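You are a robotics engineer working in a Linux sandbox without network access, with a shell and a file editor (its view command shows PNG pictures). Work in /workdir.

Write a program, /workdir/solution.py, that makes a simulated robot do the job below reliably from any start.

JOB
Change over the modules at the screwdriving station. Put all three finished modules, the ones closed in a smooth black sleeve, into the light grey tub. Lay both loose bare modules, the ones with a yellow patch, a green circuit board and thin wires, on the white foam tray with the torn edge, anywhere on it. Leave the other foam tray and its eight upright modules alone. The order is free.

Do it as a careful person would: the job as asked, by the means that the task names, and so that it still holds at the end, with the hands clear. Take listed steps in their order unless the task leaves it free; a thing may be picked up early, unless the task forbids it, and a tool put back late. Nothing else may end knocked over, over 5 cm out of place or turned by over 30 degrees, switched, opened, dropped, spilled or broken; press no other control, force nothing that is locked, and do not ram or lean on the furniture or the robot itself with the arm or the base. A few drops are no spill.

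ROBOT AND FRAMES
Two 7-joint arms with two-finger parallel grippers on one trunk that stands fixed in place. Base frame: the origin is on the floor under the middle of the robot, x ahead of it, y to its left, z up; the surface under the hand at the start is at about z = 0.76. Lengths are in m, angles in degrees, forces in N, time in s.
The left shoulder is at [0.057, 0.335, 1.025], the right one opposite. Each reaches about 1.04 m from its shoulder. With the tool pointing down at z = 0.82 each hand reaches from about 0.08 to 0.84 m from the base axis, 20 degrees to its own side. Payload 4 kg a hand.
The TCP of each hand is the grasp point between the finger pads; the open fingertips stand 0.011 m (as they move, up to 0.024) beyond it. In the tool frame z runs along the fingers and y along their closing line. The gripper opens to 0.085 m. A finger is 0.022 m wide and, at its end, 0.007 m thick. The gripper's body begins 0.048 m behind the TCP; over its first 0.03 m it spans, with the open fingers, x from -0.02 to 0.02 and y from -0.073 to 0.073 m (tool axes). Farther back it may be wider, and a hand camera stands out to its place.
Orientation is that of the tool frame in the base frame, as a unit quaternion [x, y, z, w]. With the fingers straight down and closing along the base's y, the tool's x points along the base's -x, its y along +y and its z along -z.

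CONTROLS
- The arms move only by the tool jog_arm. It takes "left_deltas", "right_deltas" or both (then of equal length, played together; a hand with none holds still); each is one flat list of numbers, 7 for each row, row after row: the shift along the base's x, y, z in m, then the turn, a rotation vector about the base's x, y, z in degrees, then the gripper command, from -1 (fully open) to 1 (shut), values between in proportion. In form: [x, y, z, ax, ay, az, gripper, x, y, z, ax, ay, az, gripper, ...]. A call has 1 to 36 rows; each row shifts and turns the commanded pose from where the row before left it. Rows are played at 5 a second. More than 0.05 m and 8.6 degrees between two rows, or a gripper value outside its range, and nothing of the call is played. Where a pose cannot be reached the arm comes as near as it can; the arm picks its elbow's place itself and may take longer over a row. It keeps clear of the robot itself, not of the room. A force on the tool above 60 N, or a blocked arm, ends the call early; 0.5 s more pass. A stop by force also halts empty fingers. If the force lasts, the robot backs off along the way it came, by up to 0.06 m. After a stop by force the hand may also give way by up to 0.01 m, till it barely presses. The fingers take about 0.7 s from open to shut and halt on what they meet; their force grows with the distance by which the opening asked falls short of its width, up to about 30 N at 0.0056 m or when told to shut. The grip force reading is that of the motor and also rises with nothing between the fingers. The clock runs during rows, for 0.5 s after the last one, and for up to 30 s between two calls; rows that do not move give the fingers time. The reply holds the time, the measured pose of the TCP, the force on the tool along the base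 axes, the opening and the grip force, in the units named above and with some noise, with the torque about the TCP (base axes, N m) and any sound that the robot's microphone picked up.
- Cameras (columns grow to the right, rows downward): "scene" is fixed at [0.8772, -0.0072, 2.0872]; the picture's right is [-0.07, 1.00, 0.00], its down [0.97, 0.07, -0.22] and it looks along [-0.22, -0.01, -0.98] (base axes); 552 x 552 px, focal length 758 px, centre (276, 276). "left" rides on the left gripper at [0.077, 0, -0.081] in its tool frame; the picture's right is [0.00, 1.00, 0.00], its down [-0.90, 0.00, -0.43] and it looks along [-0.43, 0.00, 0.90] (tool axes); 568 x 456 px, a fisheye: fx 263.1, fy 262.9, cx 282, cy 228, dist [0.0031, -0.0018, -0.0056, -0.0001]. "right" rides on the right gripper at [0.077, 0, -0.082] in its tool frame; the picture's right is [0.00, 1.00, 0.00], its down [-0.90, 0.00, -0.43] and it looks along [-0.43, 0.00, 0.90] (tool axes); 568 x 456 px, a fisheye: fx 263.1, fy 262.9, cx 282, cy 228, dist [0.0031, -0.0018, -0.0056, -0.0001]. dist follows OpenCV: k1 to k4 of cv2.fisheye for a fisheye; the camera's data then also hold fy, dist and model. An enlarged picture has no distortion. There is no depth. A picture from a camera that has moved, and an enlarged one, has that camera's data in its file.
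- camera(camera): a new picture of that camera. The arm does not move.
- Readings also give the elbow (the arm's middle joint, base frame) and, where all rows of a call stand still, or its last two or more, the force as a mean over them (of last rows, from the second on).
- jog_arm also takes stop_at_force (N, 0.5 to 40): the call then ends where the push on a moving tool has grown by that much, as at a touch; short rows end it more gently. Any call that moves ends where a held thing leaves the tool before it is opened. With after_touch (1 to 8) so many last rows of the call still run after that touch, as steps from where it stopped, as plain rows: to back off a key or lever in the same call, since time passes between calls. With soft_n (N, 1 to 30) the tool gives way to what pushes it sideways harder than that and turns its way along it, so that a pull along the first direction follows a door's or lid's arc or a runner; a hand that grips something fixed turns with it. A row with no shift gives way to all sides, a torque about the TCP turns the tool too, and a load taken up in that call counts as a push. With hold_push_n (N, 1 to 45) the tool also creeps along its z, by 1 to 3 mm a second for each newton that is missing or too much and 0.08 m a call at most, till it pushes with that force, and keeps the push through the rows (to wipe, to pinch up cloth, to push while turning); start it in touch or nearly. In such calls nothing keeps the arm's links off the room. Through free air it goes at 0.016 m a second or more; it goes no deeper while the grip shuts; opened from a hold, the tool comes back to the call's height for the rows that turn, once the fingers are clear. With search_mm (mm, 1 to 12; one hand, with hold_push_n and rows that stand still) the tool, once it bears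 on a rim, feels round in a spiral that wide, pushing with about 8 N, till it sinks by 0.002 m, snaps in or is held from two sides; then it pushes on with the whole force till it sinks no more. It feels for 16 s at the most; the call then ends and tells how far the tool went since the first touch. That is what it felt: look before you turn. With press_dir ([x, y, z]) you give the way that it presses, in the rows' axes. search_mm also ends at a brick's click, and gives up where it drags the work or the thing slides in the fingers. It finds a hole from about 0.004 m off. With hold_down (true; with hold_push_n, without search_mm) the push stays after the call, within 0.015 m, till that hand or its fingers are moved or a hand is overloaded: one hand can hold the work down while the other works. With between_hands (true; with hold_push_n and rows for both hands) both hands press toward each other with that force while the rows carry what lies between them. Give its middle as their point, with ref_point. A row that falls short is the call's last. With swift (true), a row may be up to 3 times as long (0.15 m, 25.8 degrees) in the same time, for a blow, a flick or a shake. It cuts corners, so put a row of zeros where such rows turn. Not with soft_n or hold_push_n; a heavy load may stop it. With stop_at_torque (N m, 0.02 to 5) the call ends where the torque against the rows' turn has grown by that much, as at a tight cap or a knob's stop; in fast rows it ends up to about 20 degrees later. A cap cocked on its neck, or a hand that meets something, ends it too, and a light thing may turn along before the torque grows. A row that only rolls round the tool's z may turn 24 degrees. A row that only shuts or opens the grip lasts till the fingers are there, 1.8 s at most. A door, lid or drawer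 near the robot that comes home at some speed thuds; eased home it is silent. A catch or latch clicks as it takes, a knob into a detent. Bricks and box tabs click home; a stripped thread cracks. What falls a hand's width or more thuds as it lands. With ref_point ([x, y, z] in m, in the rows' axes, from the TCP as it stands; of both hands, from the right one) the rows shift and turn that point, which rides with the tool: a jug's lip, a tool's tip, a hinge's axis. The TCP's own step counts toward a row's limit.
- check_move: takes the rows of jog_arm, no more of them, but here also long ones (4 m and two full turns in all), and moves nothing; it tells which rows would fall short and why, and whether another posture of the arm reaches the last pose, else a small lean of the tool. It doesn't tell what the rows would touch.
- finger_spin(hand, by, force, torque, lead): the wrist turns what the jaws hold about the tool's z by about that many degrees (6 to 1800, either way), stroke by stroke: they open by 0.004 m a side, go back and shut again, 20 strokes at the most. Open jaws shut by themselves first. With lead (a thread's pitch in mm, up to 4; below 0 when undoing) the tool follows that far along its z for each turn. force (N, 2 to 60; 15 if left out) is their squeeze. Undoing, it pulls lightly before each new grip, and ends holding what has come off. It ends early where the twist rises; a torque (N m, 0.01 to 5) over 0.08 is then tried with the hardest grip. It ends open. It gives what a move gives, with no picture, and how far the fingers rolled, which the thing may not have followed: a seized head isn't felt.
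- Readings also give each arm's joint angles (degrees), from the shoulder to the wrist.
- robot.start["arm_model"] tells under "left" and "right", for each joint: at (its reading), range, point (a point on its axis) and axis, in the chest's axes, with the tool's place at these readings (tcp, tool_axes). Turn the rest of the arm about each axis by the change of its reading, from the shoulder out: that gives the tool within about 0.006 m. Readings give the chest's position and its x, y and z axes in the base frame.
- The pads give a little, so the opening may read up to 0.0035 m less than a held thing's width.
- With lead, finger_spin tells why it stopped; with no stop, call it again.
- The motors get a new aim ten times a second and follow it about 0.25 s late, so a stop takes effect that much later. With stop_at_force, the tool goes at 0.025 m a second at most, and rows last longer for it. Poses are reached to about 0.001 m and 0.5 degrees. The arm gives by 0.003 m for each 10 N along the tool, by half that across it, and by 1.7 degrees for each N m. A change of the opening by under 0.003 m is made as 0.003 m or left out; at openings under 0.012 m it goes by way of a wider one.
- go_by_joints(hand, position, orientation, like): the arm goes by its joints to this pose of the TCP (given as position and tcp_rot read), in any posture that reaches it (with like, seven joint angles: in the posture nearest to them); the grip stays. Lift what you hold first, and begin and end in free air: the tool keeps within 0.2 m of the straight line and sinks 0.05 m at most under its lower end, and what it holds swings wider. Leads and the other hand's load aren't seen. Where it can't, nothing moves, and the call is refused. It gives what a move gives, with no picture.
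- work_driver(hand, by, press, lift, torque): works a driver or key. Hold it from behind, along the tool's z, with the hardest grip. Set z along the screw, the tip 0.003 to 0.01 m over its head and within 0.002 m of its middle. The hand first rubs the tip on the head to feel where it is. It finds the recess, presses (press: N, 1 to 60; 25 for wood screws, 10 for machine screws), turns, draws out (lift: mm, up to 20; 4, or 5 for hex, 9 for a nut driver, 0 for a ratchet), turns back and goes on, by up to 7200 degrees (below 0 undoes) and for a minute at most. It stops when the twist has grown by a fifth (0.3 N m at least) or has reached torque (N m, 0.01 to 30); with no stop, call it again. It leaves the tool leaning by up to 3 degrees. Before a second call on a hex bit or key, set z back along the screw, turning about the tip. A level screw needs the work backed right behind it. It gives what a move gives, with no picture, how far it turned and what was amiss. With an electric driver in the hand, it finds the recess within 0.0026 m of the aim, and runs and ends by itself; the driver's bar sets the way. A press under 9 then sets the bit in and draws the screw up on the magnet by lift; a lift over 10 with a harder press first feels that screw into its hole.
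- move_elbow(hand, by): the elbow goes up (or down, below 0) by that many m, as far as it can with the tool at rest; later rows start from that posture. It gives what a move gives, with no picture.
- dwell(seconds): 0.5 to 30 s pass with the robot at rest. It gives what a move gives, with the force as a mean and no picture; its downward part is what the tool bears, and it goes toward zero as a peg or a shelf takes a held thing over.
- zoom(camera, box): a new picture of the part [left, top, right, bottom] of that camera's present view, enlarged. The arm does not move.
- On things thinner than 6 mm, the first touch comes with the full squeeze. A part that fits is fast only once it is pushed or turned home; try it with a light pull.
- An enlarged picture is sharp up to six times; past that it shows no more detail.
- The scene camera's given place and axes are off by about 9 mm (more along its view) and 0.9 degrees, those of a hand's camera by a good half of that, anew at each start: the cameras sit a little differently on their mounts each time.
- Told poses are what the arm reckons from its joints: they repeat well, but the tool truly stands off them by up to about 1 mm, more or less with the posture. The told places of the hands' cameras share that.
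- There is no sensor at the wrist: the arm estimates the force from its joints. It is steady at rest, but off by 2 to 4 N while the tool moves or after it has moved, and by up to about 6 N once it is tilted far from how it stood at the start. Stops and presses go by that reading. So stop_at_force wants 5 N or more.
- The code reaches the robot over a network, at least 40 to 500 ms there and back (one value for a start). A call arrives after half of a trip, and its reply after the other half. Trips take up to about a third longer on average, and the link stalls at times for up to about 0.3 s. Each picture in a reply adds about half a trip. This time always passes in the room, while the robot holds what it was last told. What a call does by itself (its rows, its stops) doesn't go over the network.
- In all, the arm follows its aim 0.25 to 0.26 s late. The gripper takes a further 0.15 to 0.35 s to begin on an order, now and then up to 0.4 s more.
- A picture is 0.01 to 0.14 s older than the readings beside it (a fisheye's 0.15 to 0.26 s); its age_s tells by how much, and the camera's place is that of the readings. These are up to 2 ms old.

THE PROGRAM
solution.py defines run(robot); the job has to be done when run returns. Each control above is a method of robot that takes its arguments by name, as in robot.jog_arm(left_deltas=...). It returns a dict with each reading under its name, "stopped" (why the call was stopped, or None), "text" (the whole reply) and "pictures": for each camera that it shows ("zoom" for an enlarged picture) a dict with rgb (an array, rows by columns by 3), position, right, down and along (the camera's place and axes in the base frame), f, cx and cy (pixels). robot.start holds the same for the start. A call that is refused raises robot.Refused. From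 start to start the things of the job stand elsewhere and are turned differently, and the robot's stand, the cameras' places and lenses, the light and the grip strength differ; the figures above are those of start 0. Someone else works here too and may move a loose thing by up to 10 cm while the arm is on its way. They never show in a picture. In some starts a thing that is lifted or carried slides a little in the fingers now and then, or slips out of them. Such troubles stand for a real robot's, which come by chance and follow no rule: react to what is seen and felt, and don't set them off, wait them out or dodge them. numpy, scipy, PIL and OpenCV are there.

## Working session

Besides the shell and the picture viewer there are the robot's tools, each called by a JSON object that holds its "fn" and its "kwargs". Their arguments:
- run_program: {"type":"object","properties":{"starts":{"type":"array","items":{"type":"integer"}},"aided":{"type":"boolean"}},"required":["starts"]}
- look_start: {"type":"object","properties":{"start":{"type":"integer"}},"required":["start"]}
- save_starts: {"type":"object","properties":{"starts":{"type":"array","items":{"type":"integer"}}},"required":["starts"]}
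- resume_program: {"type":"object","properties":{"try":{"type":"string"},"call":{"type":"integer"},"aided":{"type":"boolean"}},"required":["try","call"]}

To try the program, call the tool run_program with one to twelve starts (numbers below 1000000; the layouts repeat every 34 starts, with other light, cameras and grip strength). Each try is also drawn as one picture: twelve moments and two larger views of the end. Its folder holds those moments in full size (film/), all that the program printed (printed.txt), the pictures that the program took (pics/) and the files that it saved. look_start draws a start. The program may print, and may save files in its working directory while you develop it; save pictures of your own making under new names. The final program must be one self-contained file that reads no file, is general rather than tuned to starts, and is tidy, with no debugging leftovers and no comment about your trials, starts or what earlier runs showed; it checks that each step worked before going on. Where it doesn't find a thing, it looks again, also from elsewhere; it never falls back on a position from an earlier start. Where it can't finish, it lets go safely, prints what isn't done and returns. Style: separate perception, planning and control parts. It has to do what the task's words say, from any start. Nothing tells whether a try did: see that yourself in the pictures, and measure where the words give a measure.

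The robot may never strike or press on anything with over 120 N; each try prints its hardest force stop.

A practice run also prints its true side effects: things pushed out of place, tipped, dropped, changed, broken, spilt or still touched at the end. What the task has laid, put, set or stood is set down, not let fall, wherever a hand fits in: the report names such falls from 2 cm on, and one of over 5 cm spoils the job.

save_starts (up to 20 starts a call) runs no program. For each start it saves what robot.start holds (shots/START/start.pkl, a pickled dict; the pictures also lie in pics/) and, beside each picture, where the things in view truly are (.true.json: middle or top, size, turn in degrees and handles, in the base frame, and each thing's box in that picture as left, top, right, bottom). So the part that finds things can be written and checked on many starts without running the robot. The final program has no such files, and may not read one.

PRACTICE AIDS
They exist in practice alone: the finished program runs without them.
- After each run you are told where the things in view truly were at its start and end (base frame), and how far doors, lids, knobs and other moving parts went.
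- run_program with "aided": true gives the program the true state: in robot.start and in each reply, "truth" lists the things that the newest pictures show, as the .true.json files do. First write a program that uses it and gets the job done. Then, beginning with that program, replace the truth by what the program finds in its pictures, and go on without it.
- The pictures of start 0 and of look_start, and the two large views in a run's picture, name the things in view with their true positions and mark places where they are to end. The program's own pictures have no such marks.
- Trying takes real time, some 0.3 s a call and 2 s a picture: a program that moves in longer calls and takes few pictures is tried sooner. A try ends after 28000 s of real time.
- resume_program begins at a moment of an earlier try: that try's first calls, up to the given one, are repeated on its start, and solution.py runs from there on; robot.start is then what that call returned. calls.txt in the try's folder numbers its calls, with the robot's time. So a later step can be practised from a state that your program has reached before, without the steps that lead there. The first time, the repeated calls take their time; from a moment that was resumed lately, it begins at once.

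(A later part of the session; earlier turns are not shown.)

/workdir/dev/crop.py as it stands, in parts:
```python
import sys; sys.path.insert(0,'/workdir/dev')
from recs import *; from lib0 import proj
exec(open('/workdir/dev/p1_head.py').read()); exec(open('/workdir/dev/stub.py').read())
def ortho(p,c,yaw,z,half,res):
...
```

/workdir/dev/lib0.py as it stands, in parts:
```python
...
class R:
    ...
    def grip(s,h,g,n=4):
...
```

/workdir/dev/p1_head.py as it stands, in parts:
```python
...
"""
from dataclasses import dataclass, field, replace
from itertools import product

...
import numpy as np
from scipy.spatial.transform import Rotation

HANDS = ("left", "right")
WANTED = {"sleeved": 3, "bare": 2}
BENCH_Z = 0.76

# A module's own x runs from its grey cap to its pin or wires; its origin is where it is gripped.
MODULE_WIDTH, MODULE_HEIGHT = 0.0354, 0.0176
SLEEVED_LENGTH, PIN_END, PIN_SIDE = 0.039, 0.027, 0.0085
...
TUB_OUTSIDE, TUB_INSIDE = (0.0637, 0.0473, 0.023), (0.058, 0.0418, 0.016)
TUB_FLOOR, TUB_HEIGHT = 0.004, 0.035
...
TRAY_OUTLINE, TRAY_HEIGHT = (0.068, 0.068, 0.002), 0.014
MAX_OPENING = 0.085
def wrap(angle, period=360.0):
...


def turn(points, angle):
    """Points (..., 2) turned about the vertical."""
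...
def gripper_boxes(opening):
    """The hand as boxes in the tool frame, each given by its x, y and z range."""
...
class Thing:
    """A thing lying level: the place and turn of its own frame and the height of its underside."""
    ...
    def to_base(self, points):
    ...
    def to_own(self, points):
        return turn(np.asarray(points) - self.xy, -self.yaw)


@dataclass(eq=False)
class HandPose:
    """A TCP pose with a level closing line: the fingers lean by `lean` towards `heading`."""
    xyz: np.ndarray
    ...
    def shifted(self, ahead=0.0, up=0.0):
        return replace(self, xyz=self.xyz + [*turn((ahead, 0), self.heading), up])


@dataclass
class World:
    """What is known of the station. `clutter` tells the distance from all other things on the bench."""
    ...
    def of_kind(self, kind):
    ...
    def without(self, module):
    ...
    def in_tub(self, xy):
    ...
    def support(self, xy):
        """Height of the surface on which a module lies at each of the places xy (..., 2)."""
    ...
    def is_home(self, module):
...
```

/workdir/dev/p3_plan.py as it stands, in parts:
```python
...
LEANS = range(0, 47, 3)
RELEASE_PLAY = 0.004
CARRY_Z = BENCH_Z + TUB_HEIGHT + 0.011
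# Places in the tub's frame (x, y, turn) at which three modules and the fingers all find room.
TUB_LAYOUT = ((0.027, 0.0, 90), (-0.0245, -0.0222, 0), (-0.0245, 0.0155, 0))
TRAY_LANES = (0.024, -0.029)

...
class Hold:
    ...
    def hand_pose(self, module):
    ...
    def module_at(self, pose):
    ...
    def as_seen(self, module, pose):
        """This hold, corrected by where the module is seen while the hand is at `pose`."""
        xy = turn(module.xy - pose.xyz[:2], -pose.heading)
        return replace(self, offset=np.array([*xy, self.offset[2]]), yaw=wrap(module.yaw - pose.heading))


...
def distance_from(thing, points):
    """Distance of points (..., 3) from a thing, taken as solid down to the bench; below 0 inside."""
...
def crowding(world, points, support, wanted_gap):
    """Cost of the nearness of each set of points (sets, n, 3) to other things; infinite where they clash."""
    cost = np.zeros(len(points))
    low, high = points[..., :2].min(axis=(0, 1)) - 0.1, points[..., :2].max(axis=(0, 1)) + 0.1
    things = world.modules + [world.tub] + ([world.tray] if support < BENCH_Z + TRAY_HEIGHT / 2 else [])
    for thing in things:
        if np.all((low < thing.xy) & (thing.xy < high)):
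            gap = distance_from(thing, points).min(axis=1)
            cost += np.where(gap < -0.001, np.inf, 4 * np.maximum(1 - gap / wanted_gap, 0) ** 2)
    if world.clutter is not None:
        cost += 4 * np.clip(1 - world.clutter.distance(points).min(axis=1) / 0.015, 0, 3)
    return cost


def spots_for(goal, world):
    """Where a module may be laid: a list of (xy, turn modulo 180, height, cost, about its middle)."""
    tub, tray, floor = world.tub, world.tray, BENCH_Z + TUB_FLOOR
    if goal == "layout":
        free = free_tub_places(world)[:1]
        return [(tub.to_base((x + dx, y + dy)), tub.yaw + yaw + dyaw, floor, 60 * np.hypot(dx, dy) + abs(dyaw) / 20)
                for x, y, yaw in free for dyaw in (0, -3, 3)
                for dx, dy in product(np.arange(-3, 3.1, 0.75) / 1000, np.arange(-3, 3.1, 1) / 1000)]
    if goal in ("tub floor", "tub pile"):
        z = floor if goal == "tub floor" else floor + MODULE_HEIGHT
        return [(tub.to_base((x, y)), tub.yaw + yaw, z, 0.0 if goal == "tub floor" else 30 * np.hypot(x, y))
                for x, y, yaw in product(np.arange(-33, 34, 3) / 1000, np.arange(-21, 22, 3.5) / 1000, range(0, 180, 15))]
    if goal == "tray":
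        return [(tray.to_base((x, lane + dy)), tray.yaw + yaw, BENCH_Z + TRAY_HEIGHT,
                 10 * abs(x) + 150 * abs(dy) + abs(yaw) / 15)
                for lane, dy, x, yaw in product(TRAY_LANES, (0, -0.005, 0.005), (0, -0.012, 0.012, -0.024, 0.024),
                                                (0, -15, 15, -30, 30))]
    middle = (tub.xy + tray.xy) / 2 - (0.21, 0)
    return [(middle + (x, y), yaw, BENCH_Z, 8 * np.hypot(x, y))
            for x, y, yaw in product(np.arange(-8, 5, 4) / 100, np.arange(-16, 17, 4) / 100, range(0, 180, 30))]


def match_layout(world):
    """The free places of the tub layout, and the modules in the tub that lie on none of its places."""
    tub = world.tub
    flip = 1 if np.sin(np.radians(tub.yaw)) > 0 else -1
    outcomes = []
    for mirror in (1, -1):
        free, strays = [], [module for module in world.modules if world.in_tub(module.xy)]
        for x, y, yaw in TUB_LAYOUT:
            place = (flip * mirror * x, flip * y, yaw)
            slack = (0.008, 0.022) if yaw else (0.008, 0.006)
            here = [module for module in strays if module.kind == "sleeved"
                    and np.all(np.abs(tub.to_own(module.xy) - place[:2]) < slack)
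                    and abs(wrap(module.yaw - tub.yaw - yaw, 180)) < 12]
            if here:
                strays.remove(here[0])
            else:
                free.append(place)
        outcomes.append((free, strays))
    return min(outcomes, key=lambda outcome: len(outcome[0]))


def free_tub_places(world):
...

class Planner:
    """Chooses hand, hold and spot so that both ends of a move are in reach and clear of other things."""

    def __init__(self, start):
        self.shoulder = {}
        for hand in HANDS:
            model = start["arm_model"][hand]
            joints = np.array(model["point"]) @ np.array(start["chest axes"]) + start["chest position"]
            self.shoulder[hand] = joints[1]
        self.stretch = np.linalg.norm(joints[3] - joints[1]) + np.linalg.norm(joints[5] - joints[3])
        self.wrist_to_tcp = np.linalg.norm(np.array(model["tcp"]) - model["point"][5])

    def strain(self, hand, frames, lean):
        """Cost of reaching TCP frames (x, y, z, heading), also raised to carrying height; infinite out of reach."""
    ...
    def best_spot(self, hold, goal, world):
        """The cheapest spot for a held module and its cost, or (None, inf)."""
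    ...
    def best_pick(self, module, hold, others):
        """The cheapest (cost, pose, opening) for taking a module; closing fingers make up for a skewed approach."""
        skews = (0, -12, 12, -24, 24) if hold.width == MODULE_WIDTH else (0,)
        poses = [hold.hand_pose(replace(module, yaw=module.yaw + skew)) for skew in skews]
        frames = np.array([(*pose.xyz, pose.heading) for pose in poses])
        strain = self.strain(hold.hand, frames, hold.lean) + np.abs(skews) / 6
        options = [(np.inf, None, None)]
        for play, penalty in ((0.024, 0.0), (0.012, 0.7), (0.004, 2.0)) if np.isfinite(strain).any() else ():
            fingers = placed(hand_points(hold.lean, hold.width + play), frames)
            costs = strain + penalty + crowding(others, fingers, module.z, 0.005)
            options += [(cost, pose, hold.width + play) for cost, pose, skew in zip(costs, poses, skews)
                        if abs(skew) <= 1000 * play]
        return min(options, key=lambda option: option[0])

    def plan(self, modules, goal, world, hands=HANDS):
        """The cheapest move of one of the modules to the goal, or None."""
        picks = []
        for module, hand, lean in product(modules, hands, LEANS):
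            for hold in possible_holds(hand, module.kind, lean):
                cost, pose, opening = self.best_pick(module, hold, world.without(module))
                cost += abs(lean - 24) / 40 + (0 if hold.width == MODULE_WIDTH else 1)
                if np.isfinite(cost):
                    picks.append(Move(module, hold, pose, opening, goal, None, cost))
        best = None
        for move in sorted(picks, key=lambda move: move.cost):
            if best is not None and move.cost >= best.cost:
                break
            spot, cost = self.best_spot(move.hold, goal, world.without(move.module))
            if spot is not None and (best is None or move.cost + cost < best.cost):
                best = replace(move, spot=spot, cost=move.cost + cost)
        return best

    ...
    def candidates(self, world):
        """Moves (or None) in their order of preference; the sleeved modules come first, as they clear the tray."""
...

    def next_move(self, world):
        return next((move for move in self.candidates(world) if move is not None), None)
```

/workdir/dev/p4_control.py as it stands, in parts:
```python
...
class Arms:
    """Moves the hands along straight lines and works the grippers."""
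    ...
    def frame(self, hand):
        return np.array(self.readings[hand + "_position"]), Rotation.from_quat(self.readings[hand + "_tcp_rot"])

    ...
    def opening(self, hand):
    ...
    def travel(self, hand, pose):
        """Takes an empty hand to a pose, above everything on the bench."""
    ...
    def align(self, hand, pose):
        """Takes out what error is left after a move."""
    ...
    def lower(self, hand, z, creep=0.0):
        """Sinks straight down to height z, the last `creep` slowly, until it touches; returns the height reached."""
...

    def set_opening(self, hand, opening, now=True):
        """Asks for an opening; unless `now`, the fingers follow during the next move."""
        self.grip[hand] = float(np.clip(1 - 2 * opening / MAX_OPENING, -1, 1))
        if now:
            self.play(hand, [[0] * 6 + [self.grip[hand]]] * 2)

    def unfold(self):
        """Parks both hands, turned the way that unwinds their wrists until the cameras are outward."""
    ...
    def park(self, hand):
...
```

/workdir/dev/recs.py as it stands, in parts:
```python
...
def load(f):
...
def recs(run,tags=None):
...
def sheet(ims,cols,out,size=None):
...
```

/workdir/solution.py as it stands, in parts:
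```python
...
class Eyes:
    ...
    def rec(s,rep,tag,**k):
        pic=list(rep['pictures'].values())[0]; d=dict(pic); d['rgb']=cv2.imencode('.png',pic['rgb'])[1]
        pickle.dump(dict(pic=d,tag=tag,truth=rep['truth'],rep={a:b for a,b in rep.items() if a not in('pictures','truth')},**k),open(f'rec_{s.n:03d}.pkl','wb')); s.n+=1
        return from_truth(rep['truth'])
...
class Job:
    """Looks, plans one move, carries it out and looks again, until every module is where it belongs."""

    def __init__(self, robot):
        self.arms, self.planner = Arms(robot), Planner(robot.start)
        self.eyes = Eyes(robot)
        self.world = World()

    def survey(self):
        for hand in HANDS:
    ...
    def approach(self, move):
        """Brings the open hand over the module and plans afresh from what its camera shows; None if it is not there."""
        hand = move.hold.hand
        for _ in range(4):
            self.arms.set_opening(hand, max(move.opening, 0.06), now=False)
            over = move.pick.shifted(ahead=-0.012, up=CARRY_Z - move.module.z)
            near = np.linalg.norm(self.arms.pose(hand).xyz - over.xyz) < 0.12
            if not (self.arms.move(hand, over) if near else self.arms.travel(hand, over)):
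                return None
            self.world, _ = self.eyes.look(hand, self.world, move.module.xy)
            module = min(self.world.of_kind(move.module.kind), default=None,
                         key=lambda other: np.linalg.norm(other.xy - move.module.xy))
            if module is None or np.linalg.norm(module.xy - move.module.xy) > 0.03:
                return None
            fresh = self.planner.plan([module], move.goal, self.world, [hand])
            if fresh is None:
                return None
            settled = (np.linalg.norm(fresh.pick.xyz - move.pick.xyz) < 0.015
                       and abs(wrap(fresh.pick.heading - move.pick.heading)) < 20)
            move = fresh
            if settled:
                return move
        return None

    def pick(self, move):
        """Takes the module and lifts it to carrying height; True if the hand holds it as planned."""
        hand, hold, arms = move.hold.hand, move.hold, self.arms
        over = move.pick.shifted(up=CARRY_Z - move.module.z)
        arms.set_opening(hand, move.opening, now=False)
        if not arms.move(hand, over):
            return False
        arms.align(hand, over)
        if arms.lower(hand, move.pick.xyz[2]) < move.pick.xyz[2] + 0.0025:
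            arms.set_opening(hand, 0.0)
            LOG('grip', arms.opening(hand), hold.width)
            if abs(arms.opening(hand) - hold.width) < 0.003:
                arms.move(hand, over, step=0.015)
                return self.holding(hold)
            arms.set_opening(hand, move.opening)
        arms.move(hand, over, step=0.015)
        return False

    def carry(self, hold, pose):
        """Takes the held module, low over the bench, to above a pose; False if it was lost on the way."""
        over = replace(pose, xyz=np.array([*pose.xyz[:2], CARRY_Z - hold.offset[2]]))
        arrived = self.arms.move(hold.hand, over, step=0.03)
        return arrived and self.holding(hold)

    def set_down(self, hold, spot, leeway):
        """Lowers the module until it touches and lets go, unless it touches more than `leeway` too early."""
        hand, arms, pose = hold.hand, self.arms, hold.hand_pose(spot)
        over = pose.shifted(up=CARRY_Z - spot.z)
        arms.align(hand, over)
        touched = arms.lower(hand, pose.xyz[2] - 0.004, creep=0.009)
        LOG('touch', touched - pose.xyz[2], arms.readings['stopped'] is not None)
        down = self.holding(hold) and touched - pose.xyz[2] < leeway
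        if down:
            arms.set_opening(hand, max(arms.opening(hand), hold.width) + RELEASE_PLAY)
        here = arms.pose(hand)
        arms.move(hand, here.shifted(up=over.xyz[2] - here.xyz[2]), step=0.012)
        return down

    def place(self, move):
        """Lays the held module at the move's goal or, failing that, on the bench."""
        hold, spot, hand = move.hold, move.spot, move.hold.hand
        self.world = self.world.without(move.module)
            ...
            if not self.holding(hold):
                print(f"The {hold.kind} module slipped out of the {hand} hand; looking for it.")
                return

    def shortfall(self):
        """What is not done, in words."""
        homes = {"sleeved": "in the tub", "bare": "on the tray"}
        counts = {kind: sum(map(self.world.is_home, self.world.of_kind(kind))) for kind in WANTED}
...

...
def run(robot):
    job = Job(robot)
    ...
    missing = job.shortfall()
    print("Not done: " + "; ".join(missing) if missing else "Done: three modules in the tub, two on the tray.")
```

View /workdir/pics/a.png

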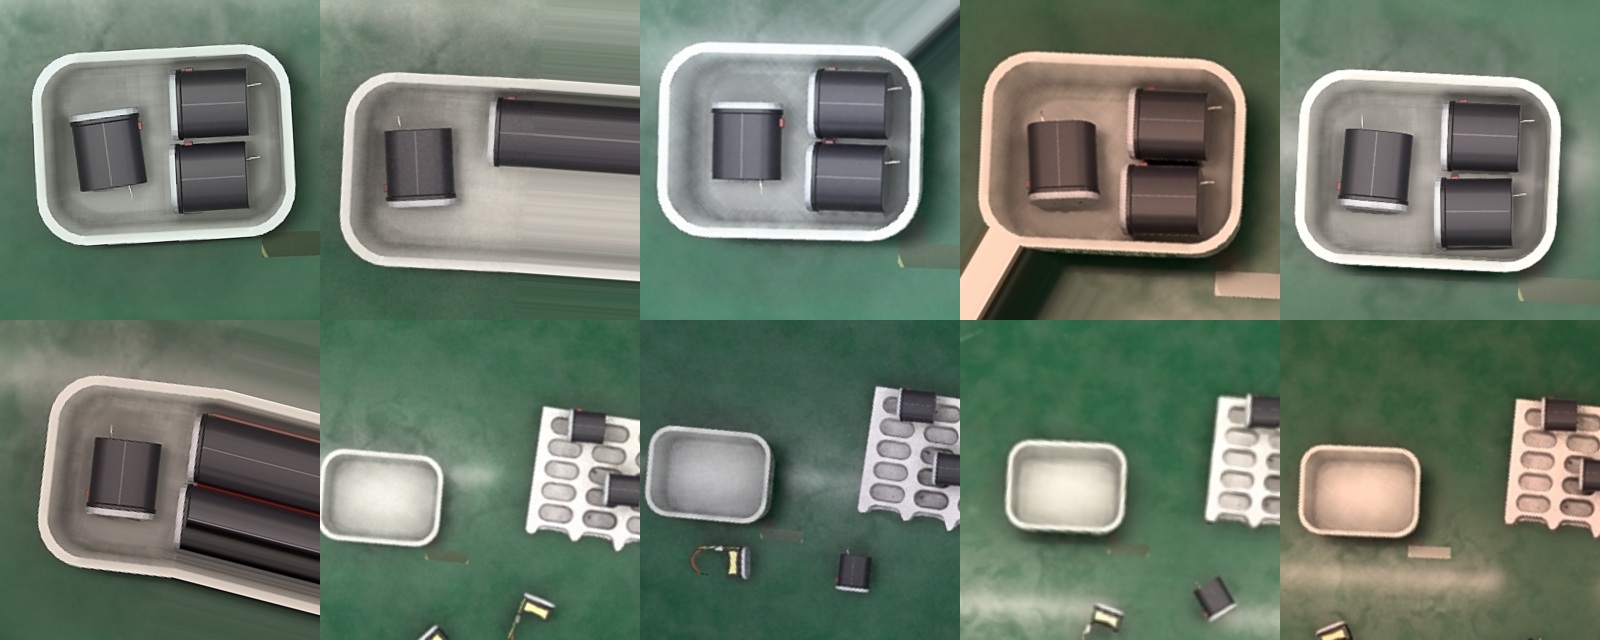

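```bash
cd /workdir/dev; cat > p2a_match.py <<'E'


# ----------------------------------------------------------------------------------------------
# Perception: things are drawn as the camera would see them, and the drawing is compared with the picture
# ----------------------------------------------------------------------------------------------

WHITE, GREY, DARK, BLACK = ((shade,) * 3 for shade in (220, 140, 72, 42))
GREEN, YELLOW, RED, OLIVE = (55, 115, 80), (235, 230, 160), (170, 70, 55), (45, 75, 40)
# Rows: brightness, greenness and warmth, from logarithmic R, G and B.
OPPONENTS = np.float32([[1 / 3, 1 / 3, 1 / 3], [-1.0, 2.0, -1.0], [0.7, 0.0, -0.7]])


def rounded(half_a, half_b, radius):
    """Points on a rounded rectangle about the origin."""
    angles = np.radians([90 * quarter + 22.5 * k for quarter in range(4) for k in range(5)])
    signs = np.repeat([(1, 1), (-1, 1), (-1, -1), (1, -1)], 5, axis=0)
    return signs * (half_a - radius, half_b - radius) + radius * np.stack([np.cos(angles), np.sin(angles)], axis=1)


def block(x, y, z):
    return np.array(list(product(x, y, z)), float)


def barrel(x, half_width, half_height):
    """A length of module: an oval section along x."""
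    return np.array([(end, y, 8.8 + z) for end in x for y, z in rounded(half_width, half_height, half_height)])


def plate(outline, z, middle=(0, 0)):
    return np.array([(*point, z) for point in rounded(*outline) + middle])


def wire(points):
    thickness = block(*[(-0.6, 0.6)] * 3)
    return [np.vstack([thickness + start, thickness + end]) for start, end in zip(points, points[1:])]


def cap(face):
    return [(0, WHITE, barrel((face, face + 3.6), 17.7, 8.8)), (0, BLACK, barrel((face + 3.6, face + 6.2), 17.4, 8.6))]


# Convex parts as (layer, colour, corners in mm). Later layers cover earlier ones, nearer parts farther ones.
PARTS = {
    "sleeved": [*cap(-19.4),
                (-1, RED, block((-11.5, -7.5), (16, 18.9), (7, 11))),
                (-1, WHITE, block((19, 27), (8.1, 8.9), (8.4, 9.2))),
                (0, BLACK, barrel((-13.2, 19.4), 17.0, 8.3)),
                (1, DARK, block((-13.2, 19.4), (-12, 12), (16.5, 17.1))),
                (2, GREY, block((-12, 19.4), (-0.1, 0.1), (17.1,)))],
    "bare": [*cap(-10.5),
             *[(-1, RED, piece) for piece in wire([(35, -16, 9), (44, -12, 9), (49, -4, 9), (49, 3, 9), (43, 12, 9)])],
             (-1, OLIVE, block((-4, 41), (-17.3, -15.9), (2, 15))),
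             (0, BLACK, block((-4.2, 8), (-15.5, 15.5), (1.5, 15.5))),
             (0, BLACK, block((8, 11), (12.5, 16), (3, 14))),
             (0, BLACK, block((8, 11), (-15.5, -12.5), (3, 14))),
             (1, YELLOW, block((-0.3, 6.3), (-12, 11.5), (16,))),
             (1, WHITE, block((15.5, 22.5), (-15.8, -13.3), (9, 13)))],
    "tub": [(0, GREY, np.vstack([plate((61, 44.5, 21), 0), plate((63.7, 47.3, 23), 35)])),
            (1, WHITE, plate((63.7, 47.3, 23), 35)),
            (2, GREY, plate((59, 42.7, 18.5), 35))],
    "tray": [(0, WHITE, block((-60, 67.5), (-60, 69), (0, 14))),
             *[(0, WHITE, block((-69, -60), y, (0, 14))) for y in ((57, 69), (10, 21), (-39, -27))],
             *[(1, (175,) * 3, plate((9.5, half, 9.4), 14, (-45 + 23.7 * column, y)))
               for column in range(5) for y, half in ((39.5, 19), (-8.5, 19), (-49, 11.5))]],
}
# Height above a thing's underside at which the picture is flattened to look for it.
LEVELS = {"sleeved": 0.012, "bare": 0.014, "tub": TUB_HEIGHT, "tray": TRAY_HEIGHT}


def opponents(colours):
    return cv2.GaussianBlur(np.log(colours + np.float32(20)) @ OPPONENTS.T, (0, 0), 0.9)


def edges(colours):
    """Gradients of the opponent colours along both axes, levelled so that all clear edges count alike."""
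    shades = opponents(colours)
    gradient = np.dstack([cv2.Sobel(shades, -1, *order, scale=1 / 8) for order in ((1, 0), (0, 1))])
    return gradient / np.sqrt((gradient ** 2).sum(axis=2, keepdims=True) + np.float32(0.07 ** 2))


def paint(shapes, low, size, cell, ground):
    """Convex shapes (colour, points) drawn in their order on a grid of cells that begins at `low`."""
    canvas = np.full((3 * size[0], 3 * size[1], 3), ground, np.uint8)
    for colour, points in shapes:
        pixels = np.int32(np.round(16 * (3 * (points - low) / cell + 1)))[:, ::-1]
        cv2.fillConvexPoly(canvas, cv2.convexHull(np.ascontiguousarray(pixels)), colour, cv2.LINE_8, 4)
    return np.float32(cv2.resize(canvas, (int(size[1]), int(size[0])), interpolation=cv2.INTER_AREA))


def ground_colour(z):
    """The colour around a thing whose underside is at height z."""
    if BENCH_Z + TUB_FLOOR / 2 < z < BENCH_Z + TRAY_HEIGHT + 0.005:
        return GREY if z < BENCH_Z + TRAY_HEIGHT / 2 else WHITE
    return GREEN


def peak_offset(values, index):
    """How far the true peak lies beside the best sample, in samples."""
    if not 0 < index < len(values) - 1:
        return 0.0
    before, best, after = values[index - 1:index + 2]
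    return 0.5 * (after - before) / max(2 * best - before - after, 1e-9)


class View:
    """A picture and its camera, whose given pose is corrected by a shift and a turn in its own axes."""

    def __init__(self, picture, correction):
        self.picture, self.rgb = picture, np.float32(picture["rgb"])
        self.position, self.axes = self.corrected(correction)
        rows, columns = np.indices(self.rgb.shape[:2])
        radius = np.hypot(columns - picture["cx"], rows - picture["cy"])
        self.clear = np.uint8(radius < (1.05 * picture["f"] if self.is_fisheye() else np.inf))

    def is_fisheye(self):
        return self.picture.get("model") == "fisheye"

    def corrected(self, correction):
        axes = np.array([self.picture[name] for name in ("right", "down", "along")])
        return self.picture["position"] + correction[:3] @ axes, Rotation.from_rotvec(correction[3:]).as_matrix() @ axes

    def project(self, points):
        picture = self.picture
        x, y, z = np.moveaxis((points - self.position) @ self.axes.T, -1, 0)
        scale = 1 / np.maximum(z, 1e-3)
        if self.is_fisheye():
            radius = np.hypot(x, y) + 1e-9
            angle = np.arctan2(radius, z)
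            scale = angle * np.polyval([*picture["dist"][::-1], 1], angle ** 2) / radius
        return np.stack([picture["cx"] + picture["f"] * x * scale,
                         picture["cy"] + picture.get("fy", picture["f"]) * y * scale], axis=-1)

    def hide(self, corners):
        """Leaves out of all comparisons what a convex solid covers."""
        cv2.fillConvexPoly(self.clear, cv2.convexHull(np.int32(self.project(corners))), 0)

    def brightness(self, points):
        pixels = np.moveaxis(self.project(points) - 0.5, -1, 0)
        return ndimage.map_coordinates(ndimage.gaussian_filter(self.rgb.mean(axis=2), 0.5), pixels[::-1], order=3)

    def flatten(self, low, size, cell, z):
        """The picture's colours on a level grid at height z, and which of its cells it shows."""
        x, y = np.meshgrid(*[low[k] + cell * (np.arange(2 * size[k]) - 0.5) / 2 for k in (0, 1)], indexing="ij")
        pixels = np.float32(self.project(np.dstack([x, y, np.full_like(x, z)])) - 0.5)
        colours = cv2.remap(self.rgb, pixels, None, cv2.INTER_LINEAR, borderMode=cv2.BORDER_REPLICATE)
        shown = cv2.remap(self.clear, pixels[::2, ::2], None, cv2.INTER_NEAREST)
        return (cv2.resize(colours, None, fx=0.5, fy=0.5, interpolation=cv2.INTER_AREA),
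                np.float32(cv2.erode(shown, np.ones((5, 5), np.uint8))))

    def shapes(self, thing):
        """The thing's parts as they appear on its level, in drawing order."""
        eye, level = 1000 * thing.to_own(self.position[:2])[0], thing.z + LEVELS[thing.kind]
        shapes = []
        for _, colour, corners in sorted(PARTS[thing.kind], key=lambda part: (
                part[0], min(eye - part[2][:, 0].min(), part[2][:, 0].max() - eye))):
            rays = thing.solid(corners / 1000) - self.position
            shapes.append((colour, self.position[:2] + rays[:, :2] * (level - self.position[2]) / rays[:, 2:]))
        return shapes

    def edge_likeness(self, guess, reach, yaws, cell):
        """How well the thing's edges fit at each turn and each shift up to `reach`: an array (turns, x, y) up to 1."""
        steps = int(np.ceil(reach / cell))
        drawings = [self.shapes(replace(guess, yaw=yaw)) for yaw in yaws]
        spans = [np.vstack([points for _, points in shapes]) for shapes in drawings]
        low = np.vstack(spans).min(axis=0) - 4 * cell
        firsts = [np.int32((span.min(axis=0) - low) / cell) - 3 for span in spans]
        counts = [np.int32(np.ptp(span, axis=0) / cell) + 9 for span in spans]
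        size = np.max(np.add(firsts, counts), axis=0) + 2 * steps
        colours, shown = self.flatten(low - steps * cell, size, cell, guess.z + LEVELS[guess.kind])
        seen = edges(colours) * shown[..., None]
        layers = (seen[..., :3], seen[..., 3:], (seen ** 2).sum(axis=2), shown)
        scores = []
        for shapes, first, count in zip(drawings, firsts, counts):
            model = edges(paint(shapes, low + first * cell, count, cell, ground_colour(guess.z)))
            strength = (model ** 2).sum(axis=2)
            templates = (model[..., :3], model[..., 3:], np.float32(strength > 0.002), strength)
            window = tuple(slice(first[k], first[k] + count[k] + 2 * steps) for k in (0, 1))
            along, across, busy, visible = [cv2.matchTemplate(layer[window], template, cv2.TM_CCORR)
                                            for layer, template in zip(layers, templates)]
            visible = np.maximum(visible, 0.7 * strength.sum())
            scores.append((along + across) / np.sqrt(np.maximum(busy, visible) * visible))
        return np.array(scores)

    def fit(self, guess, reach, turns, cell):
        """The best fitting thing near a guess; `turns` are the evenly spaced changes of its turn to try."""
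        scores = self.edge_likeness(guess, reach, guess.yaw + np.asarray(turns), cell)
        k, i, j = np.unravel_index(np.argmax(scores), scores.shape)
        shift = np.array([i + peak_offset(scores[k, :, j], i), j + peak_offset(scores[k, i], j)]) - scores.shape[1] // 2
        yaw = guess.yaw + np.interp(k + peak_offset(scores.max(axis=(1, 2)), k), range(len(turns)), turns)
        return replace(guess, xy=guess.xy + cell * shift, yaw=wrap(yaw), likeness=float(scores[k, i, j]))

    def colour_likeness(self, thing):
        """How well the colours in and around the thing agree with the picture's, up to 1; None if it is hidden."""
        cell, shapes, ground = 0.001, self.shapes(thing), ground_colour(thing.z)
        span = np.vstack([points for _, points in shapes])
        low, size = span.min(axis=0) - 6 * cell, np.int32(np.ptp(span, axis=0) / cell) + 13
        drawing = paint(shapes, low, size, cell, ground)
        colours, shown = self.flatten(low, size, cell, thing.z + LEVELS[thing.kind])
        body = (drawing != np.float32(ground)).any(axis=2)
        if shown[body].mean() < 0.7:
            return None
        area = ndimage.binary_dilation(body, iterations=3) & (shown > 0)
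        seen, model = (shades[area] - shades[area].mean(axis=0) for shades in map(opponents, (colours, drawing)))
        return float(2 * (seen * model).sum() / (seen ** 2 + model ** 2).sum())
E
cat > p2b_find.py <<'E'


def rough_matches(view, kind, world, centre, half):
    """Rough places and turns of what looks like the kind within a square, on each surface that is there."""
    cell, step = (0.0016, 10) if kind in WANTED else (0.003, 7.5)
    yaws = np.arange(0, 180 if kind == "tub" else 360, step)
    steps = np.arange(-np.ceil(half / cell), np.ceil(half / cell) + 1) * cell
    grid = centre + np.dstack(np.meshgrid(steps, steps, indexing="ij"))
    supports = world.support(grid)
    for z in np.unique(supports):
        scores = view.edge_likeness(Thing(kind, centre, 0.0, z), half, yaws, cell)
        best = scores.max(axis=0) * (supports == z)
        for i, j in np.argwhere((best == ndimage.maximum_filter(best, 15)) & (best > 0.4)):
            yield Thing(kind, grid[i, j], yaws[scores[:, i, j].argmax()], z, best[i, j])


def settle(view, rough):
    """A thing's exact place. Sleeved modules and the tray are nearly square, so their four turns are compared."""
    cell, step = (0.0007, 2) if rough.kind in WANTED else (0.0011, 1)
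    near = view.fit(rough, 7 * cell, step * np.arange(-4, 5, 2), 1.7 * cell)
    fits = [view.fit(replace(near, yaw=near.yaw + quarter), 7 * cell, (-step, 0, step), cell)
            for quarter in ((0, 90, 180, 270) if rough.kind in ("sleeved", "tray") else (0,))]
    return max(fits, key=lambda thing: thing.likeness)


def distinct(things, spacing):
    """The things by falling likeness, without those that lie too near a likelier one."""
    kept = []
    for thing in sorted(things, key=lambda thing: -thing.likeness):
        if all(np.linalg.norm(thing.xy - other.xy) > spacing for other in kept):
            kept.append(thing)
    return kept


def find_station(view, world, centre, half):
    """The world with tub and tray where the view shows them within a square; unseen ones stay as they were."""
    found = [settle(view, rough) for kind in ("tub", "tray")
             for rough in distinct(rough_matches(view, kind, World(), centre, half), 0.05)[:2]]
    for thing in reversed(distinct(found, 0.09)):
        if thing.likeness > 0.51 and np.abs(thing.xy - centre).max() < half - 0.01:
            world = replace(world, **{thing.kind: thing})
    return world


def find_modules(view, world, centre, half):
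    """The modules within a square, sought in windows small enough for one angle of view."""
    count = int(np.ceil(half / (0.3 * (view.position[2] - BENCH_Z))))
    offsets = (np.arange(count) * 2 + 1 - count) * half / count
    found = []
    for kind in WANTED:
        rough = [module for offset in product(offsets, offsets)
                 for module in rough_matches(view, kind, world, centre + offset, half / count)]
        for module in (settle(view, module) for module in distinct(rough, 0.012)[:8]):
            found.append(replace(module, likeness=module.likeness * (view.colour_likeness(module) or 0.0)))
    LOG('found', [m for m in found if m.likeness > 0.15])
    return distinct([module for module in found if module.likeness > 0.22], 0.021)


def likeliest(modules, held_kind=None):
    """No more modules of each kind than there can be."""
    ranked = distinct(modules, 0.021)
    return [module for kind, count in WANTED.items()
            for module in [module for module in ranked if module.kind == kind][:count - (kind == held_kind)]]


class Clutter:
    """Where other things lie on the bench: bulky patches with sharp edges that are not bench green."""
    CELL, HEIGHT = 0.003, 0.06

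    def __init__(self, view, world, centre, half):
        count, self.low = int(2 * half / self.CELL), centre - half
        colours, _ = view.flatten(self.low, (count, count), self.CELL, BENCH_Z + self.HEIGHT / 3)
        greenness = opponents(colours)[..., 1]
        sharp = ndimage.binary_dilation((edges(colours) ** 2).sum(axis=2) > 0.8, iterations=4)
        patches = sharp & (greenness < 0.35 * np.median(greenness))
        grid = np.dstack([*(self.low[:, None, None] + self.CELL * np.indices(patches.shape)), np.zeros(patches.shape)])
        for thing in filter(None, [world.tub, world.tray, *world.modules]):
            patches &= distance_from(thing, grid) > 0.012
        patches &= ~world.in_tub(grid[..., :2]) if world.tub else True
        self.gaps = self.CELL * ndimage.distance_transform_edt(~ndimage.binary_opening(patches, np.ones((5, 5))))

    def distance(self, points):
        cells = np.clip(np.int32((points[..., :2] - self.low) / self.CELL + 0.5), 0, len(self.gaps) - 1)
        return np.maximum(self.gaps[cells[..., 0], cells[..., 1]], points[..., 2] - BENCH_Z - self.HEIGHT)


def strip_outline(opening):
    """Points around the light strips on the fingers' sides, with their outward normals, in the tool frame."""
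    inner, outer, root, tip = opening / 2 + 0.001, opening / 2 + 0.0062, -0.0266, 0.0075
    marks = []
    for side in (-1, 1):
        marks += [(side * y, z, side * normal, 0) for z in np.linspace(root + 0.0035, tip - 0.0035, 12)
                  for y, normal in ((inner, -1), (outer, 1))]
        marks += [(side * y, z, 0, normal) for y in np.linspace(inner + 0.0015, outer - 0.0015, 4)
                  for z, normal in ((root, -1.6), (tip, 1.6))]
    marks = np.array(marks)
    return np.insert(marks[:, :2], 0, 0.011, axis=1), np.insert(marks[:, 2:], 0, 0.0, axis=1)


def find_mount(picture, xyz, rotation):
    """A hand camera's correction (shift, turn) from the strips on its open fingers; None if they are not made out."""
    points, normals = strip_outline(MAX_OPENING)
    points, normals, facing = xyz + rotation.apply(points), rotation.apply(normals), rotation.apply((1, 0, 0))
    view = View(picture, np.zeros(6))
    shifts = block(range(-14, 15, 2), range(-14, 15, 2), range(-24, 25, 3)) / 1000
    inside, outside = view.brightness(np.array([points - 0.0015 * normals, points + 0.0015 * normals])[:, None]
                                      - (shifts @ view.axes)[:, None])
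    contrast = np.tanh(4 * (inside - outside) / (inside + outside + 20)).mean(axis=1)
    mount = np.array([*shifts[contrast.argmax()], 0, 0, 0])

    def misses(mount, rays):
        position, axes = view.corrected(mount)
        rays = rays @ axes
        hits = position + rays * ((points[0] - position) @ facing / (rays @ facing))[:, None]
        return ((hits - points) * normals).sum(axis=1) / (normals ** 2).sum(axis=1)

    for reach in (0.0018, 0.0012, 0.0009, 0.0009):
        view, offsets = View(picture, mount), np.linspace(-reach, reach, 19)
        falls = -np.diff(view.brightness(points[:, None] + offsets[:, None] * normals[:, None]), axis=1)
        weights = np.maximum(falls - 0.5 * falls.max(axis=1, keepdims=True), 1e-9)
        edge = weights @ (offsets[1:] + offsets[:-1]) / 2 / weights.sum(axis=1)
        rays = (points + edge[:, None] * normals - view.position) @ view.axes.T
        mount = least_squares(lambda mount: np.r_[misses(mount, rays) / 0.0001, mount / 0.007], mount,
                              loss="soft_l1", x_scale=0.001).x
    LOG('mount', np.round(mount[:3] * 1000, 1), np.round(np.degrees(mount[3:]), 2), contrast.max(), np.median(np.abs(misses(mount, rays))) * 1000)
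    return mount if contrast.max() > 0.5 and np.median(np.abs(misses(mount, rays))) < 0.0002 else None


class Eyes:
    """Takes pictures and turns them into a World. The scene camera surveys; a hand's camera measures closely."""

    def __init__(self, robot, arms):
        self.robot, self.arms = robot, arms
        self.corrections = {camera: np.zeros(6) for camera in (*HANDS, "scene")}

    def scene_view(self, centre, half):
        """An enlarged scene picture of a square on the bench."""
        whole = View(self.robot.start["pictures"]["scene"], self.corrections["scene"])
        pixels = whole.project(block((-half, half), (-half, half), (0,)) + (*centre, BENCH_Z))
        box = np.clip([pixels.min(axis=0), pixels.max(axis=0)], 0, whole.clear.shape[::-1])
        picture = self.robot.zoom(camera="scene", box=[int(edge) for edge in box.ravel()])["pictures"]["zoom"]
        return View(picture, self.corrections["scene"])

    def hand_view(self, hand):
        view = View(self.robot.camera(camera=hand)["pictures"][hand], self.corrections[hand])
        xyz, rotation = self.arms.frame(hand)
        for box in gripper_boxes(self.arms.opening(hand))[1:]:
            view.hide(xyz + rotation.apply(block(*[(min(span) - 0.002, max(span) + 0.002) for span in box])))
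        return view

    def calibrate_hand(self, hand):
        """Finds how a hand's camera truly sits; the fingers must be fully open, over the bench. True if it worked."""
        mount = find_mount(self.robot.camera(camera=hand)["pictures"][hand], *self.arms.frame(hand))
        if mount is not None:
            self.corrections[hand] = mount
        return mount is not None

    def calibrate_scene(self, world):
        """Shifts the scene camera so that it sees tub and tray where a hand's camera saw them."""
        view = self.scene_view(WORK_CENTRE, WORK_HALF)
        scene = find_station(view, World(), WORK_CENTRE, WORK_HALF)
        gaps = [near.xy - far.xy for near, far in ((world.tub, scene.tub), (world.tray, scene.tray)) if near and far]
        LOG('scene gaps', np.round(gaps, 4).tolist())
        if gaps and np.ptp(gaps, axis=0).max() < 0.015 and np.abs(gaps).max() < 0.06:
            self.corrections["scene"][:3] += view.axes[:, :2] @ np.mean(gaps, axis=0)

    def survey(self, world):
        """All that the scene camera shows of the work area."""
        wide = self.scene_view(WORK_CENTRE, WORK_HALF)
        world, half = find_station(wide, world, WORK_CENTRE, WORK_HALF), WORK_HALF / 2
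        modules = [module for centre in WORK_CENTRE + block((-half, half), (-half, half), (0,))[:, :2]
                   for module in find_modules(self.scene_view(centre, half + 0.04), world, centre, half)]
        world = replace(world, modules=likeliest(modules))
        return replace(world, clutter=Clutter(wide, world, WORK_CENTRE, WORK_HALF))

    def look(self, hand, world, centre, half=0.075, held=None):
        """The world as a hand's camera shows it in a square, and the held module as seen (None if it is not)."""
        view, seen = self.hand_view(hand), None
        if held is not None:
            seen = view.fit(held, 0.014, (-4, 0, 4), 0.0007)
            LOG('held', seen)
            seen = seen if seen.likeness > 0.35 else None
            view.hide((seen or held).solid(block((-0.023, 0.023), (-0.02, 0.02), (0, MODULE_HEIGHT))))
        world = find_station(view, world, centre, half + 0.07)
        found = find_modules(view, world, centre, half)
        out_of_sight = [module for module in world.modules
                        if (np.abs(module.xy - centre).max() > half or view.colour_likeness(module) is None)
                        and all(np.linalg.norm(module.xy - other.xy) > 0.021 for other in found)]
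        return replace(world, modules=likeliest(found + out_of_sight, held and held.kind)), seen
E
python - <<'E'
s=open('p1_head.py').read()
s=s.replace('''from dataclasses import dataclass, field, replace
''','''from collections import Counter
from dataclasses import dataclass, field, replace
''').replace('''from scipy.spatial.transform''','''from scipy import ndimage
from scipy.optimize import least_squares
from scipy.spatial.transform''')
s=s.replace('''BENCH_Z = 0.76
''','''BENCH_Z = 0.76
# The square of the bench that both arms can work in.
WORK_CENTRE, WORK_HALF = np.array([0.67, 0.0]), 0.37
''')
s=s.replace('''        return turn(np.asarray(points) - self.xy, -self.yaw)
''','''        return turn(np.asarray(points) - self.xy, -self.yaw)

    def solid(self, points):
        """Points (n, 3) of the thing in the base frame."""
        return np.column_stack([self.to_base(points[:, :2]), self.z + points[:, 2]])
''')
open('p1_head.py','w').write(s)

s=open('p3_plan.py').read()
s=s.replace('''# Places in the tub's frame (x, y, turn) at which three modules and the fingers all find room.
TUB_LAYOUT = ((0.027, 0.0, 90), (-0.0245, -0.0222, 0), (-0.0245, 0.0155, 0))''','''# Places in the tub's frame (x, y, turn) at which three modules and the fingers all find room.
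# The first module is then pushed against the end wall.
TUB_LAYOUT = ((0.027, 0.0, 90), (-0.019, -0.0222, 0), (-0.019, 0.0155, 0))''')
s=s.replace('''        xy = turn(module.xy - pose.xyz[:2], -pose.heading)
        return replace(self, offset=np.array([*xy, self.offset[2]]), yaw=wrap(module.yaw - pose.heading))''','''        ahead = turn(module.xy - pose.xyz[:2], -pose.heading)[0]
        return replace(self, offset=np.array([ahead, *self.offset[1:]]))''')
s=s.replace("This hold, corrected by where the module is seen while the hand is at `pose`.","This hold, corrected by how far the module is seen to have slid along the pads.")
s=s.replace("np.where(gap < -0.001, np.inf,","np.where(gap < -0.0025, np.inf,")
s=s.replace("for dx, dy in product(np.arange(-3, 3.1, 0.75) / 1000, np.arange(-3, 3.1, 1) / 1000)]","for dx, dy in product(np.arange(-7, 4.1, 1) / 1000 * np.sign(-x), np.arange(-3, 3.1, 1) / 1000)]")
s=s.replace("slack = (0.008, 0.022) if yaw else (0.008, 0.006)","slack = (0.016, 0.022) if yaw else (0.014, 0.007)")
s=s.replace('''class Planner:
''','''def wall_push(hold, spot, tub):
    """Start and end pose of shut fingers that push a module lying across the tub to the nearer end wall."""
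    pose, along = hold.hand_pose(spot), tub.to_own(spot.xy)[0]
    direction = np.array([*turn((np.sign(along), 0), tub.yaw), 0])
    touch = pose.xyz - direction * (MODULE_WIDTH / 2 + SHUT_FINGERS / 2) + (0, 0, 0.002)
    stroke = TUB_INSIDE[0] - MODULE_WIDTH / 2 - abs(along)
    return replace(pose, xyz=touch - 0.005 * direction), replace(pose, xyz=touch + stroke * direction)


class Planner:
''')
s=s.replace("RELEASE_PLAY = 0.004\n","RELEASE_PLAY = 0.004\nSHUT_FINGERS = 0.024\n")
s=s.replace('''        self.wrist_to_tcp = np.linalg.norm(np.array(model["tcp"]) - model["point"][5])
''','''        self.wrist_to_tcp = np.linalg.norm(np.array(model["tcp"]) - model["point"][5])
        self.setbacks, self.failed_picks = Counter(), []
''')
s=s.replace('''        strain = self.strain(hold.hand, frames, hold.lean) + np.abs(skews) / 6
''','''        strain = self.strain(hold.hand, frames, hold.lean) + np.abs(skews) / 6
        for failed in self.failed_picks:
            strain += 3 * (np.linalg.norm(frames[:, :3] - failed.xyz, axis=1) < 0.02) * (
                np.abs(wrap(frames[:, 3] - failed.heading)) < 30)
''')
s=s.replace('''        picks = []
        for module, hand''','''        if self.setbacks[goal] >= MAX_SETBACKS:
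            return None
        picks = []
        for module, hand''')
s=s.replace("TRAY_LANES =","MAX_SETBACKS = 4\nTRAY_LANES =")
open('p3_plan.py','w').write(s)
E
cat > p5_job.py <<'E'


# ----------------------------------------------------------------------------------------------
# The job
# ----------------------------------------------------------------------------------------------

MAX_MOVES = 24
# Where a hand hovers to look over the bench, and how far ahead of it the square that it looks at lies.
LOOKOUTS = ((0.62, 0.0), (0.62, 0.14), (0.62, -0.14), (0.40, 0.17), (0.40, -0.17))
LOOKOUT_Z, LOOKOUT_LEAN, LOOKOUT_AHEAD = BENCH_Z + 0.2, 30, 0.13


class Job:
    """Looks, plans one move, carries it out and looks again, until every module is where it belongs."""

    def __init__(self, robot):
        self.arms, self.planner = Arms(robot), Planner(robot.start)
        self.eyes = Eyes(robot, self.arms)
        self.world = World()

    def go_to_lookout(self, hand, xy):
        self.arms.set_opening(hand, MAX_OPENING, now=False)
        return self.arms.travel(hand, HandPose(np.array([*xy, LOOKOUT_Z]), 0, LOOKOUT_LEAN))

    def calibrate(self):
        """Finds out how the cameras truly sit."""
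        for hand in HANDS:
            if any(self.go_to_lookout(hand, xy) and self.eyes.calibrate_hand(hand) for xy in LOOKOUTS[:3]):
                self.world = find_station(self.eyes.hand_view(hand), self.world, WORK_CENTRE, WORK_HALF)
                LOG('station', self.world.tub, self.world.tray)
            self.arms.park(hand)
        self.eyes.calibrate_scene(self.world)

    def survey(self):
        for hand in HANDS:
            self.arms.park(hand)
        self.world = self.eyes.survey(self.world)
        LOG('survey', self.world.modules, self.world.tub, self.world.tray)

    def sees_everything(self):
        return self.world.tub and self.world.tray and len(self.world.modules) == sum(WANTED.values())

    def search(self):
        """Looks over the bench with the hands' cameras for what the scene camera does not show."""
        for xy in LOOKOUTS:
            if self.sees_everything():
                break
            hand = "left" if xy[1] > 0 else "right"
            if self.go_to_lookout(hand, xy):
                self.world, _ = self.eyes.look(hand, self.world, np.add(xy, (LOOKOUT_AHEAD, 0)), 0.2)
                LOG('search', self.world.modules, self.world.tub, self.world.tray)
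            self.arms.park(hand)

    def holding(self, hand):
        return self.arms.grip[hand] > 0.9 and self.arms.opening(hand) > 0.012

    def approach(self, move):
        """Brings the open hand over the module and plans afresh from what its camera shows; None if it is not there."""
        hand = move.hold.hand
        for _ in range(4):
            self.arms.set_opening(hand, max(move.opening, 0.06), now=False)
            over = move.pick.shifted(ahead=-0.012, up=CARRY_Z - move.module.z)
            near = np.linalg.norm(self.arms.pose(hand).xyz - over.xyz) < 0.12
            if not (self.arms.move(hand, over) if near else self.arms.travel(hand, over)):
                return None
            self.world, _ = self.eyes.look(hand, self.world, move.module.xy)
            module = min(self.world.of_kind(move.module.kind), default=move.module,
                         key=lambda other: np.linalg.norm(other.xy - move.module.xy))
            if module is move.module or np.linalg.norm(module.xy - move.module.xy) > 0.035:
                return None
            fresh = self.planner.plan([module], move.goal, self.world, [hand])
            if fresh is None:
                return None
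            settled = (np.linalg.norm(fresh.pick.xyz - move.pick.xyz) < 0.015
                       and abs(wrap(fresh.pick.heading - move.pick.heading)) < 20)
            move = fresh
            if settled:
                return move
        return None

    def pick(self, move):
        """Takes the module and lifts it to carrying height; True if the hand holds it as planned."""
        hand, hold, arms = move.hold.hand, move.hold, self.arms
        over = move.pick.shifted(up=CARRY_Z - move.module.z)
        arms.set_opening(hand, move.opening, now=False)
        if not arms.move(hand, over):
            return False
        arms.align(hand, over)
        if arms.lower(hand, move.pick.xyz[2]) < move.pick.xyz[2] + 0.0025:
            arms.set_opening(hand, 0.0)
            LOG('grip', arms.opening(hand), hold.width)
            if abs(arms.opening(hand) - hold.width) < 0.003:
                arms.move(hand, over, step=0.015)
                return self.holding(hand)
            arms.set_opening(hand, move.opening)
        LOG('PICK FAILED', arms.frame(hand)[0][2] - move.pick.xyz[2])
        self.planner.failed_picks.append(move.pick)
        arms.move(hand, over, step=0.015)
        return False

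    def carry(self, hold, pose):
        """Takes the held module, low over the bench, to above a pose; False if it was lost on the way."""
        over = replace(pose, xyz=np.array([*pose.xyz[:2], CARRY_Z - hold.offset[2]]))
        return self.arms.move(hold.hand, over, step=0.03) and self.holding(hold.hand)

    def set_down(self, hold, spot, leeway):
        """Lowers the module until it touches and lets go, unless it touches more than `leeway` too early."""
        hand, arms, pose = hold.hand, self.arms, hold.hand_pose(spot)
        over = pose.shifted(up=CARRY_Z - spot.z)
        arms.align(hand, over)
        touched = arms.lower(hand, pose.xyz[2] - 0.004, creep=0.009)
        LOG('touch', touched - pose.xyz[2], arms.readings['stopped'] is not None)
        down = self.holding(hand) and touched - pose.xyz[2] < leeway
        if down:
            arms.set_opening(hand, max(arms.opening(hand), hold.width) + RELEASE_PLAY)
        arms.rise(hand, over.xyz[2])
        return down

    def make_room(self, hold, spot):
        """Pushes the first module in the tub against the end wall, to leave room for the fingers beside it."""
        hand, arms, level = hold.hand, self.arms, self.arms.frame(hold.hand)[0][2]
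        start, end = wall_push(hold, spot, self.world.tub)
        arms.set_opening(hand, 0.0, now=False)
        if arms.move(hand, start.shifted(up=level - start.xyz[2]), step=0.01):
            if arms.lower(hand, start.xyz[2]) < start.xyz[2] + 0.0025:
                arms.move(hand, end, end.toward(start, 0.003), step=0.004)
            arms.rise(hand, level)

    def place(self, move):
        """Lays the held module at the move's goal or, failing that, on the bench."""
        hold, hand = move.hold, move.hold.hand
        self.world = self.world.without(move.module)
        for goal, leeway in ((move.goal, 0.005), (move.goal, 0.008), ("bench", 0.015), ("bench", np.inf)):
            spot = self.planner.best_spot(hold, goal, self.world)[0]
            if spot is not None and self.carry(hold, hold.hand_pose(spot).shifted(ahead=-0.06)):
                pose = self.arms.pose(hand)
                self.world, seen = self.eyes.look(hand, self.world, spot.xy, held=hold.module_at(pose))
                hold = hold if seen is None else hold.as_seen(seen, pose)
                spot, cost = self.planner.best_spot(hold, goal, self.world)
                LOG('spot', goal, spot, cost, 'slid', hold.offset[0] - move.hold.offset[0])
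                if spot is not None and self.carry(hold, hold.hand_pose(spot)) and self.set_down(hold, spot, leeway):
                    if goal == "layout" and hold.width == MODULE_WIDTH and len(free_tub_places(self.world)) == 3:
                        self.make_room(hold, spot)
                    return
            if not self.holding(hand):
                print(f"The {hold.kind} module slipped out of the {hand} hand; looking for it.")
                return

    def let_go(self):
        """Sets down whatever a hand still holds, where it is."""
        for hand in filter(self.holding, HANDS):
            level = self.arms.frame(hand)[0][2]
            self.arms.lower(hand, BENCH_Z + 0.01)
            self.arms.set_opening(hand, self.arms.opening(hand) + RELEASE_PLAY)
            self.arms.rise(hand, level)

    def at_home(self):
        return Counter(module.kind for module in self.world.modules if self.world.is_home(module))

    def shortfall(self):
        """What is not done, in words."""
        homes = {"sleeved": "in the tub", "bare": "on the tray"}
        return [f"{count} {kind} module(s) not seen {homes[kind]}"
                for kind, count in (Counter(WANTED) - self.at_home()).items()]

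    def next_move(self):
        """The next move, after a search if need be; None when nothing is left that can be done."""
        move = self.planner.next_move(self.world)
        if move is None and not self.sees_everything():
            self.search()
            move = self.planner.next_move(self.world)
        return move

    def work(self):
        self.arms.unfold()
        self.calibrate()
        self.survey()
        for _ in range(MAX_MOVES):
            move = self.next_move()
            if move is None:
                break
            LOG('move', move.module, move.hold.hand, 'lean', move.hold.lean, 'heading', round(move.pick.heading), move.goal, round(move.cost, 1), 't', self.arms.readings['time_s'])
            before, refined = self.at_home(), self.approach(move)
            if refined is not None and self.pick(refined):
                self.place(refined)
            self.let_go()
            self.survey()
            self.planner.take_note(move, progress=bool(self.at_home() - before))


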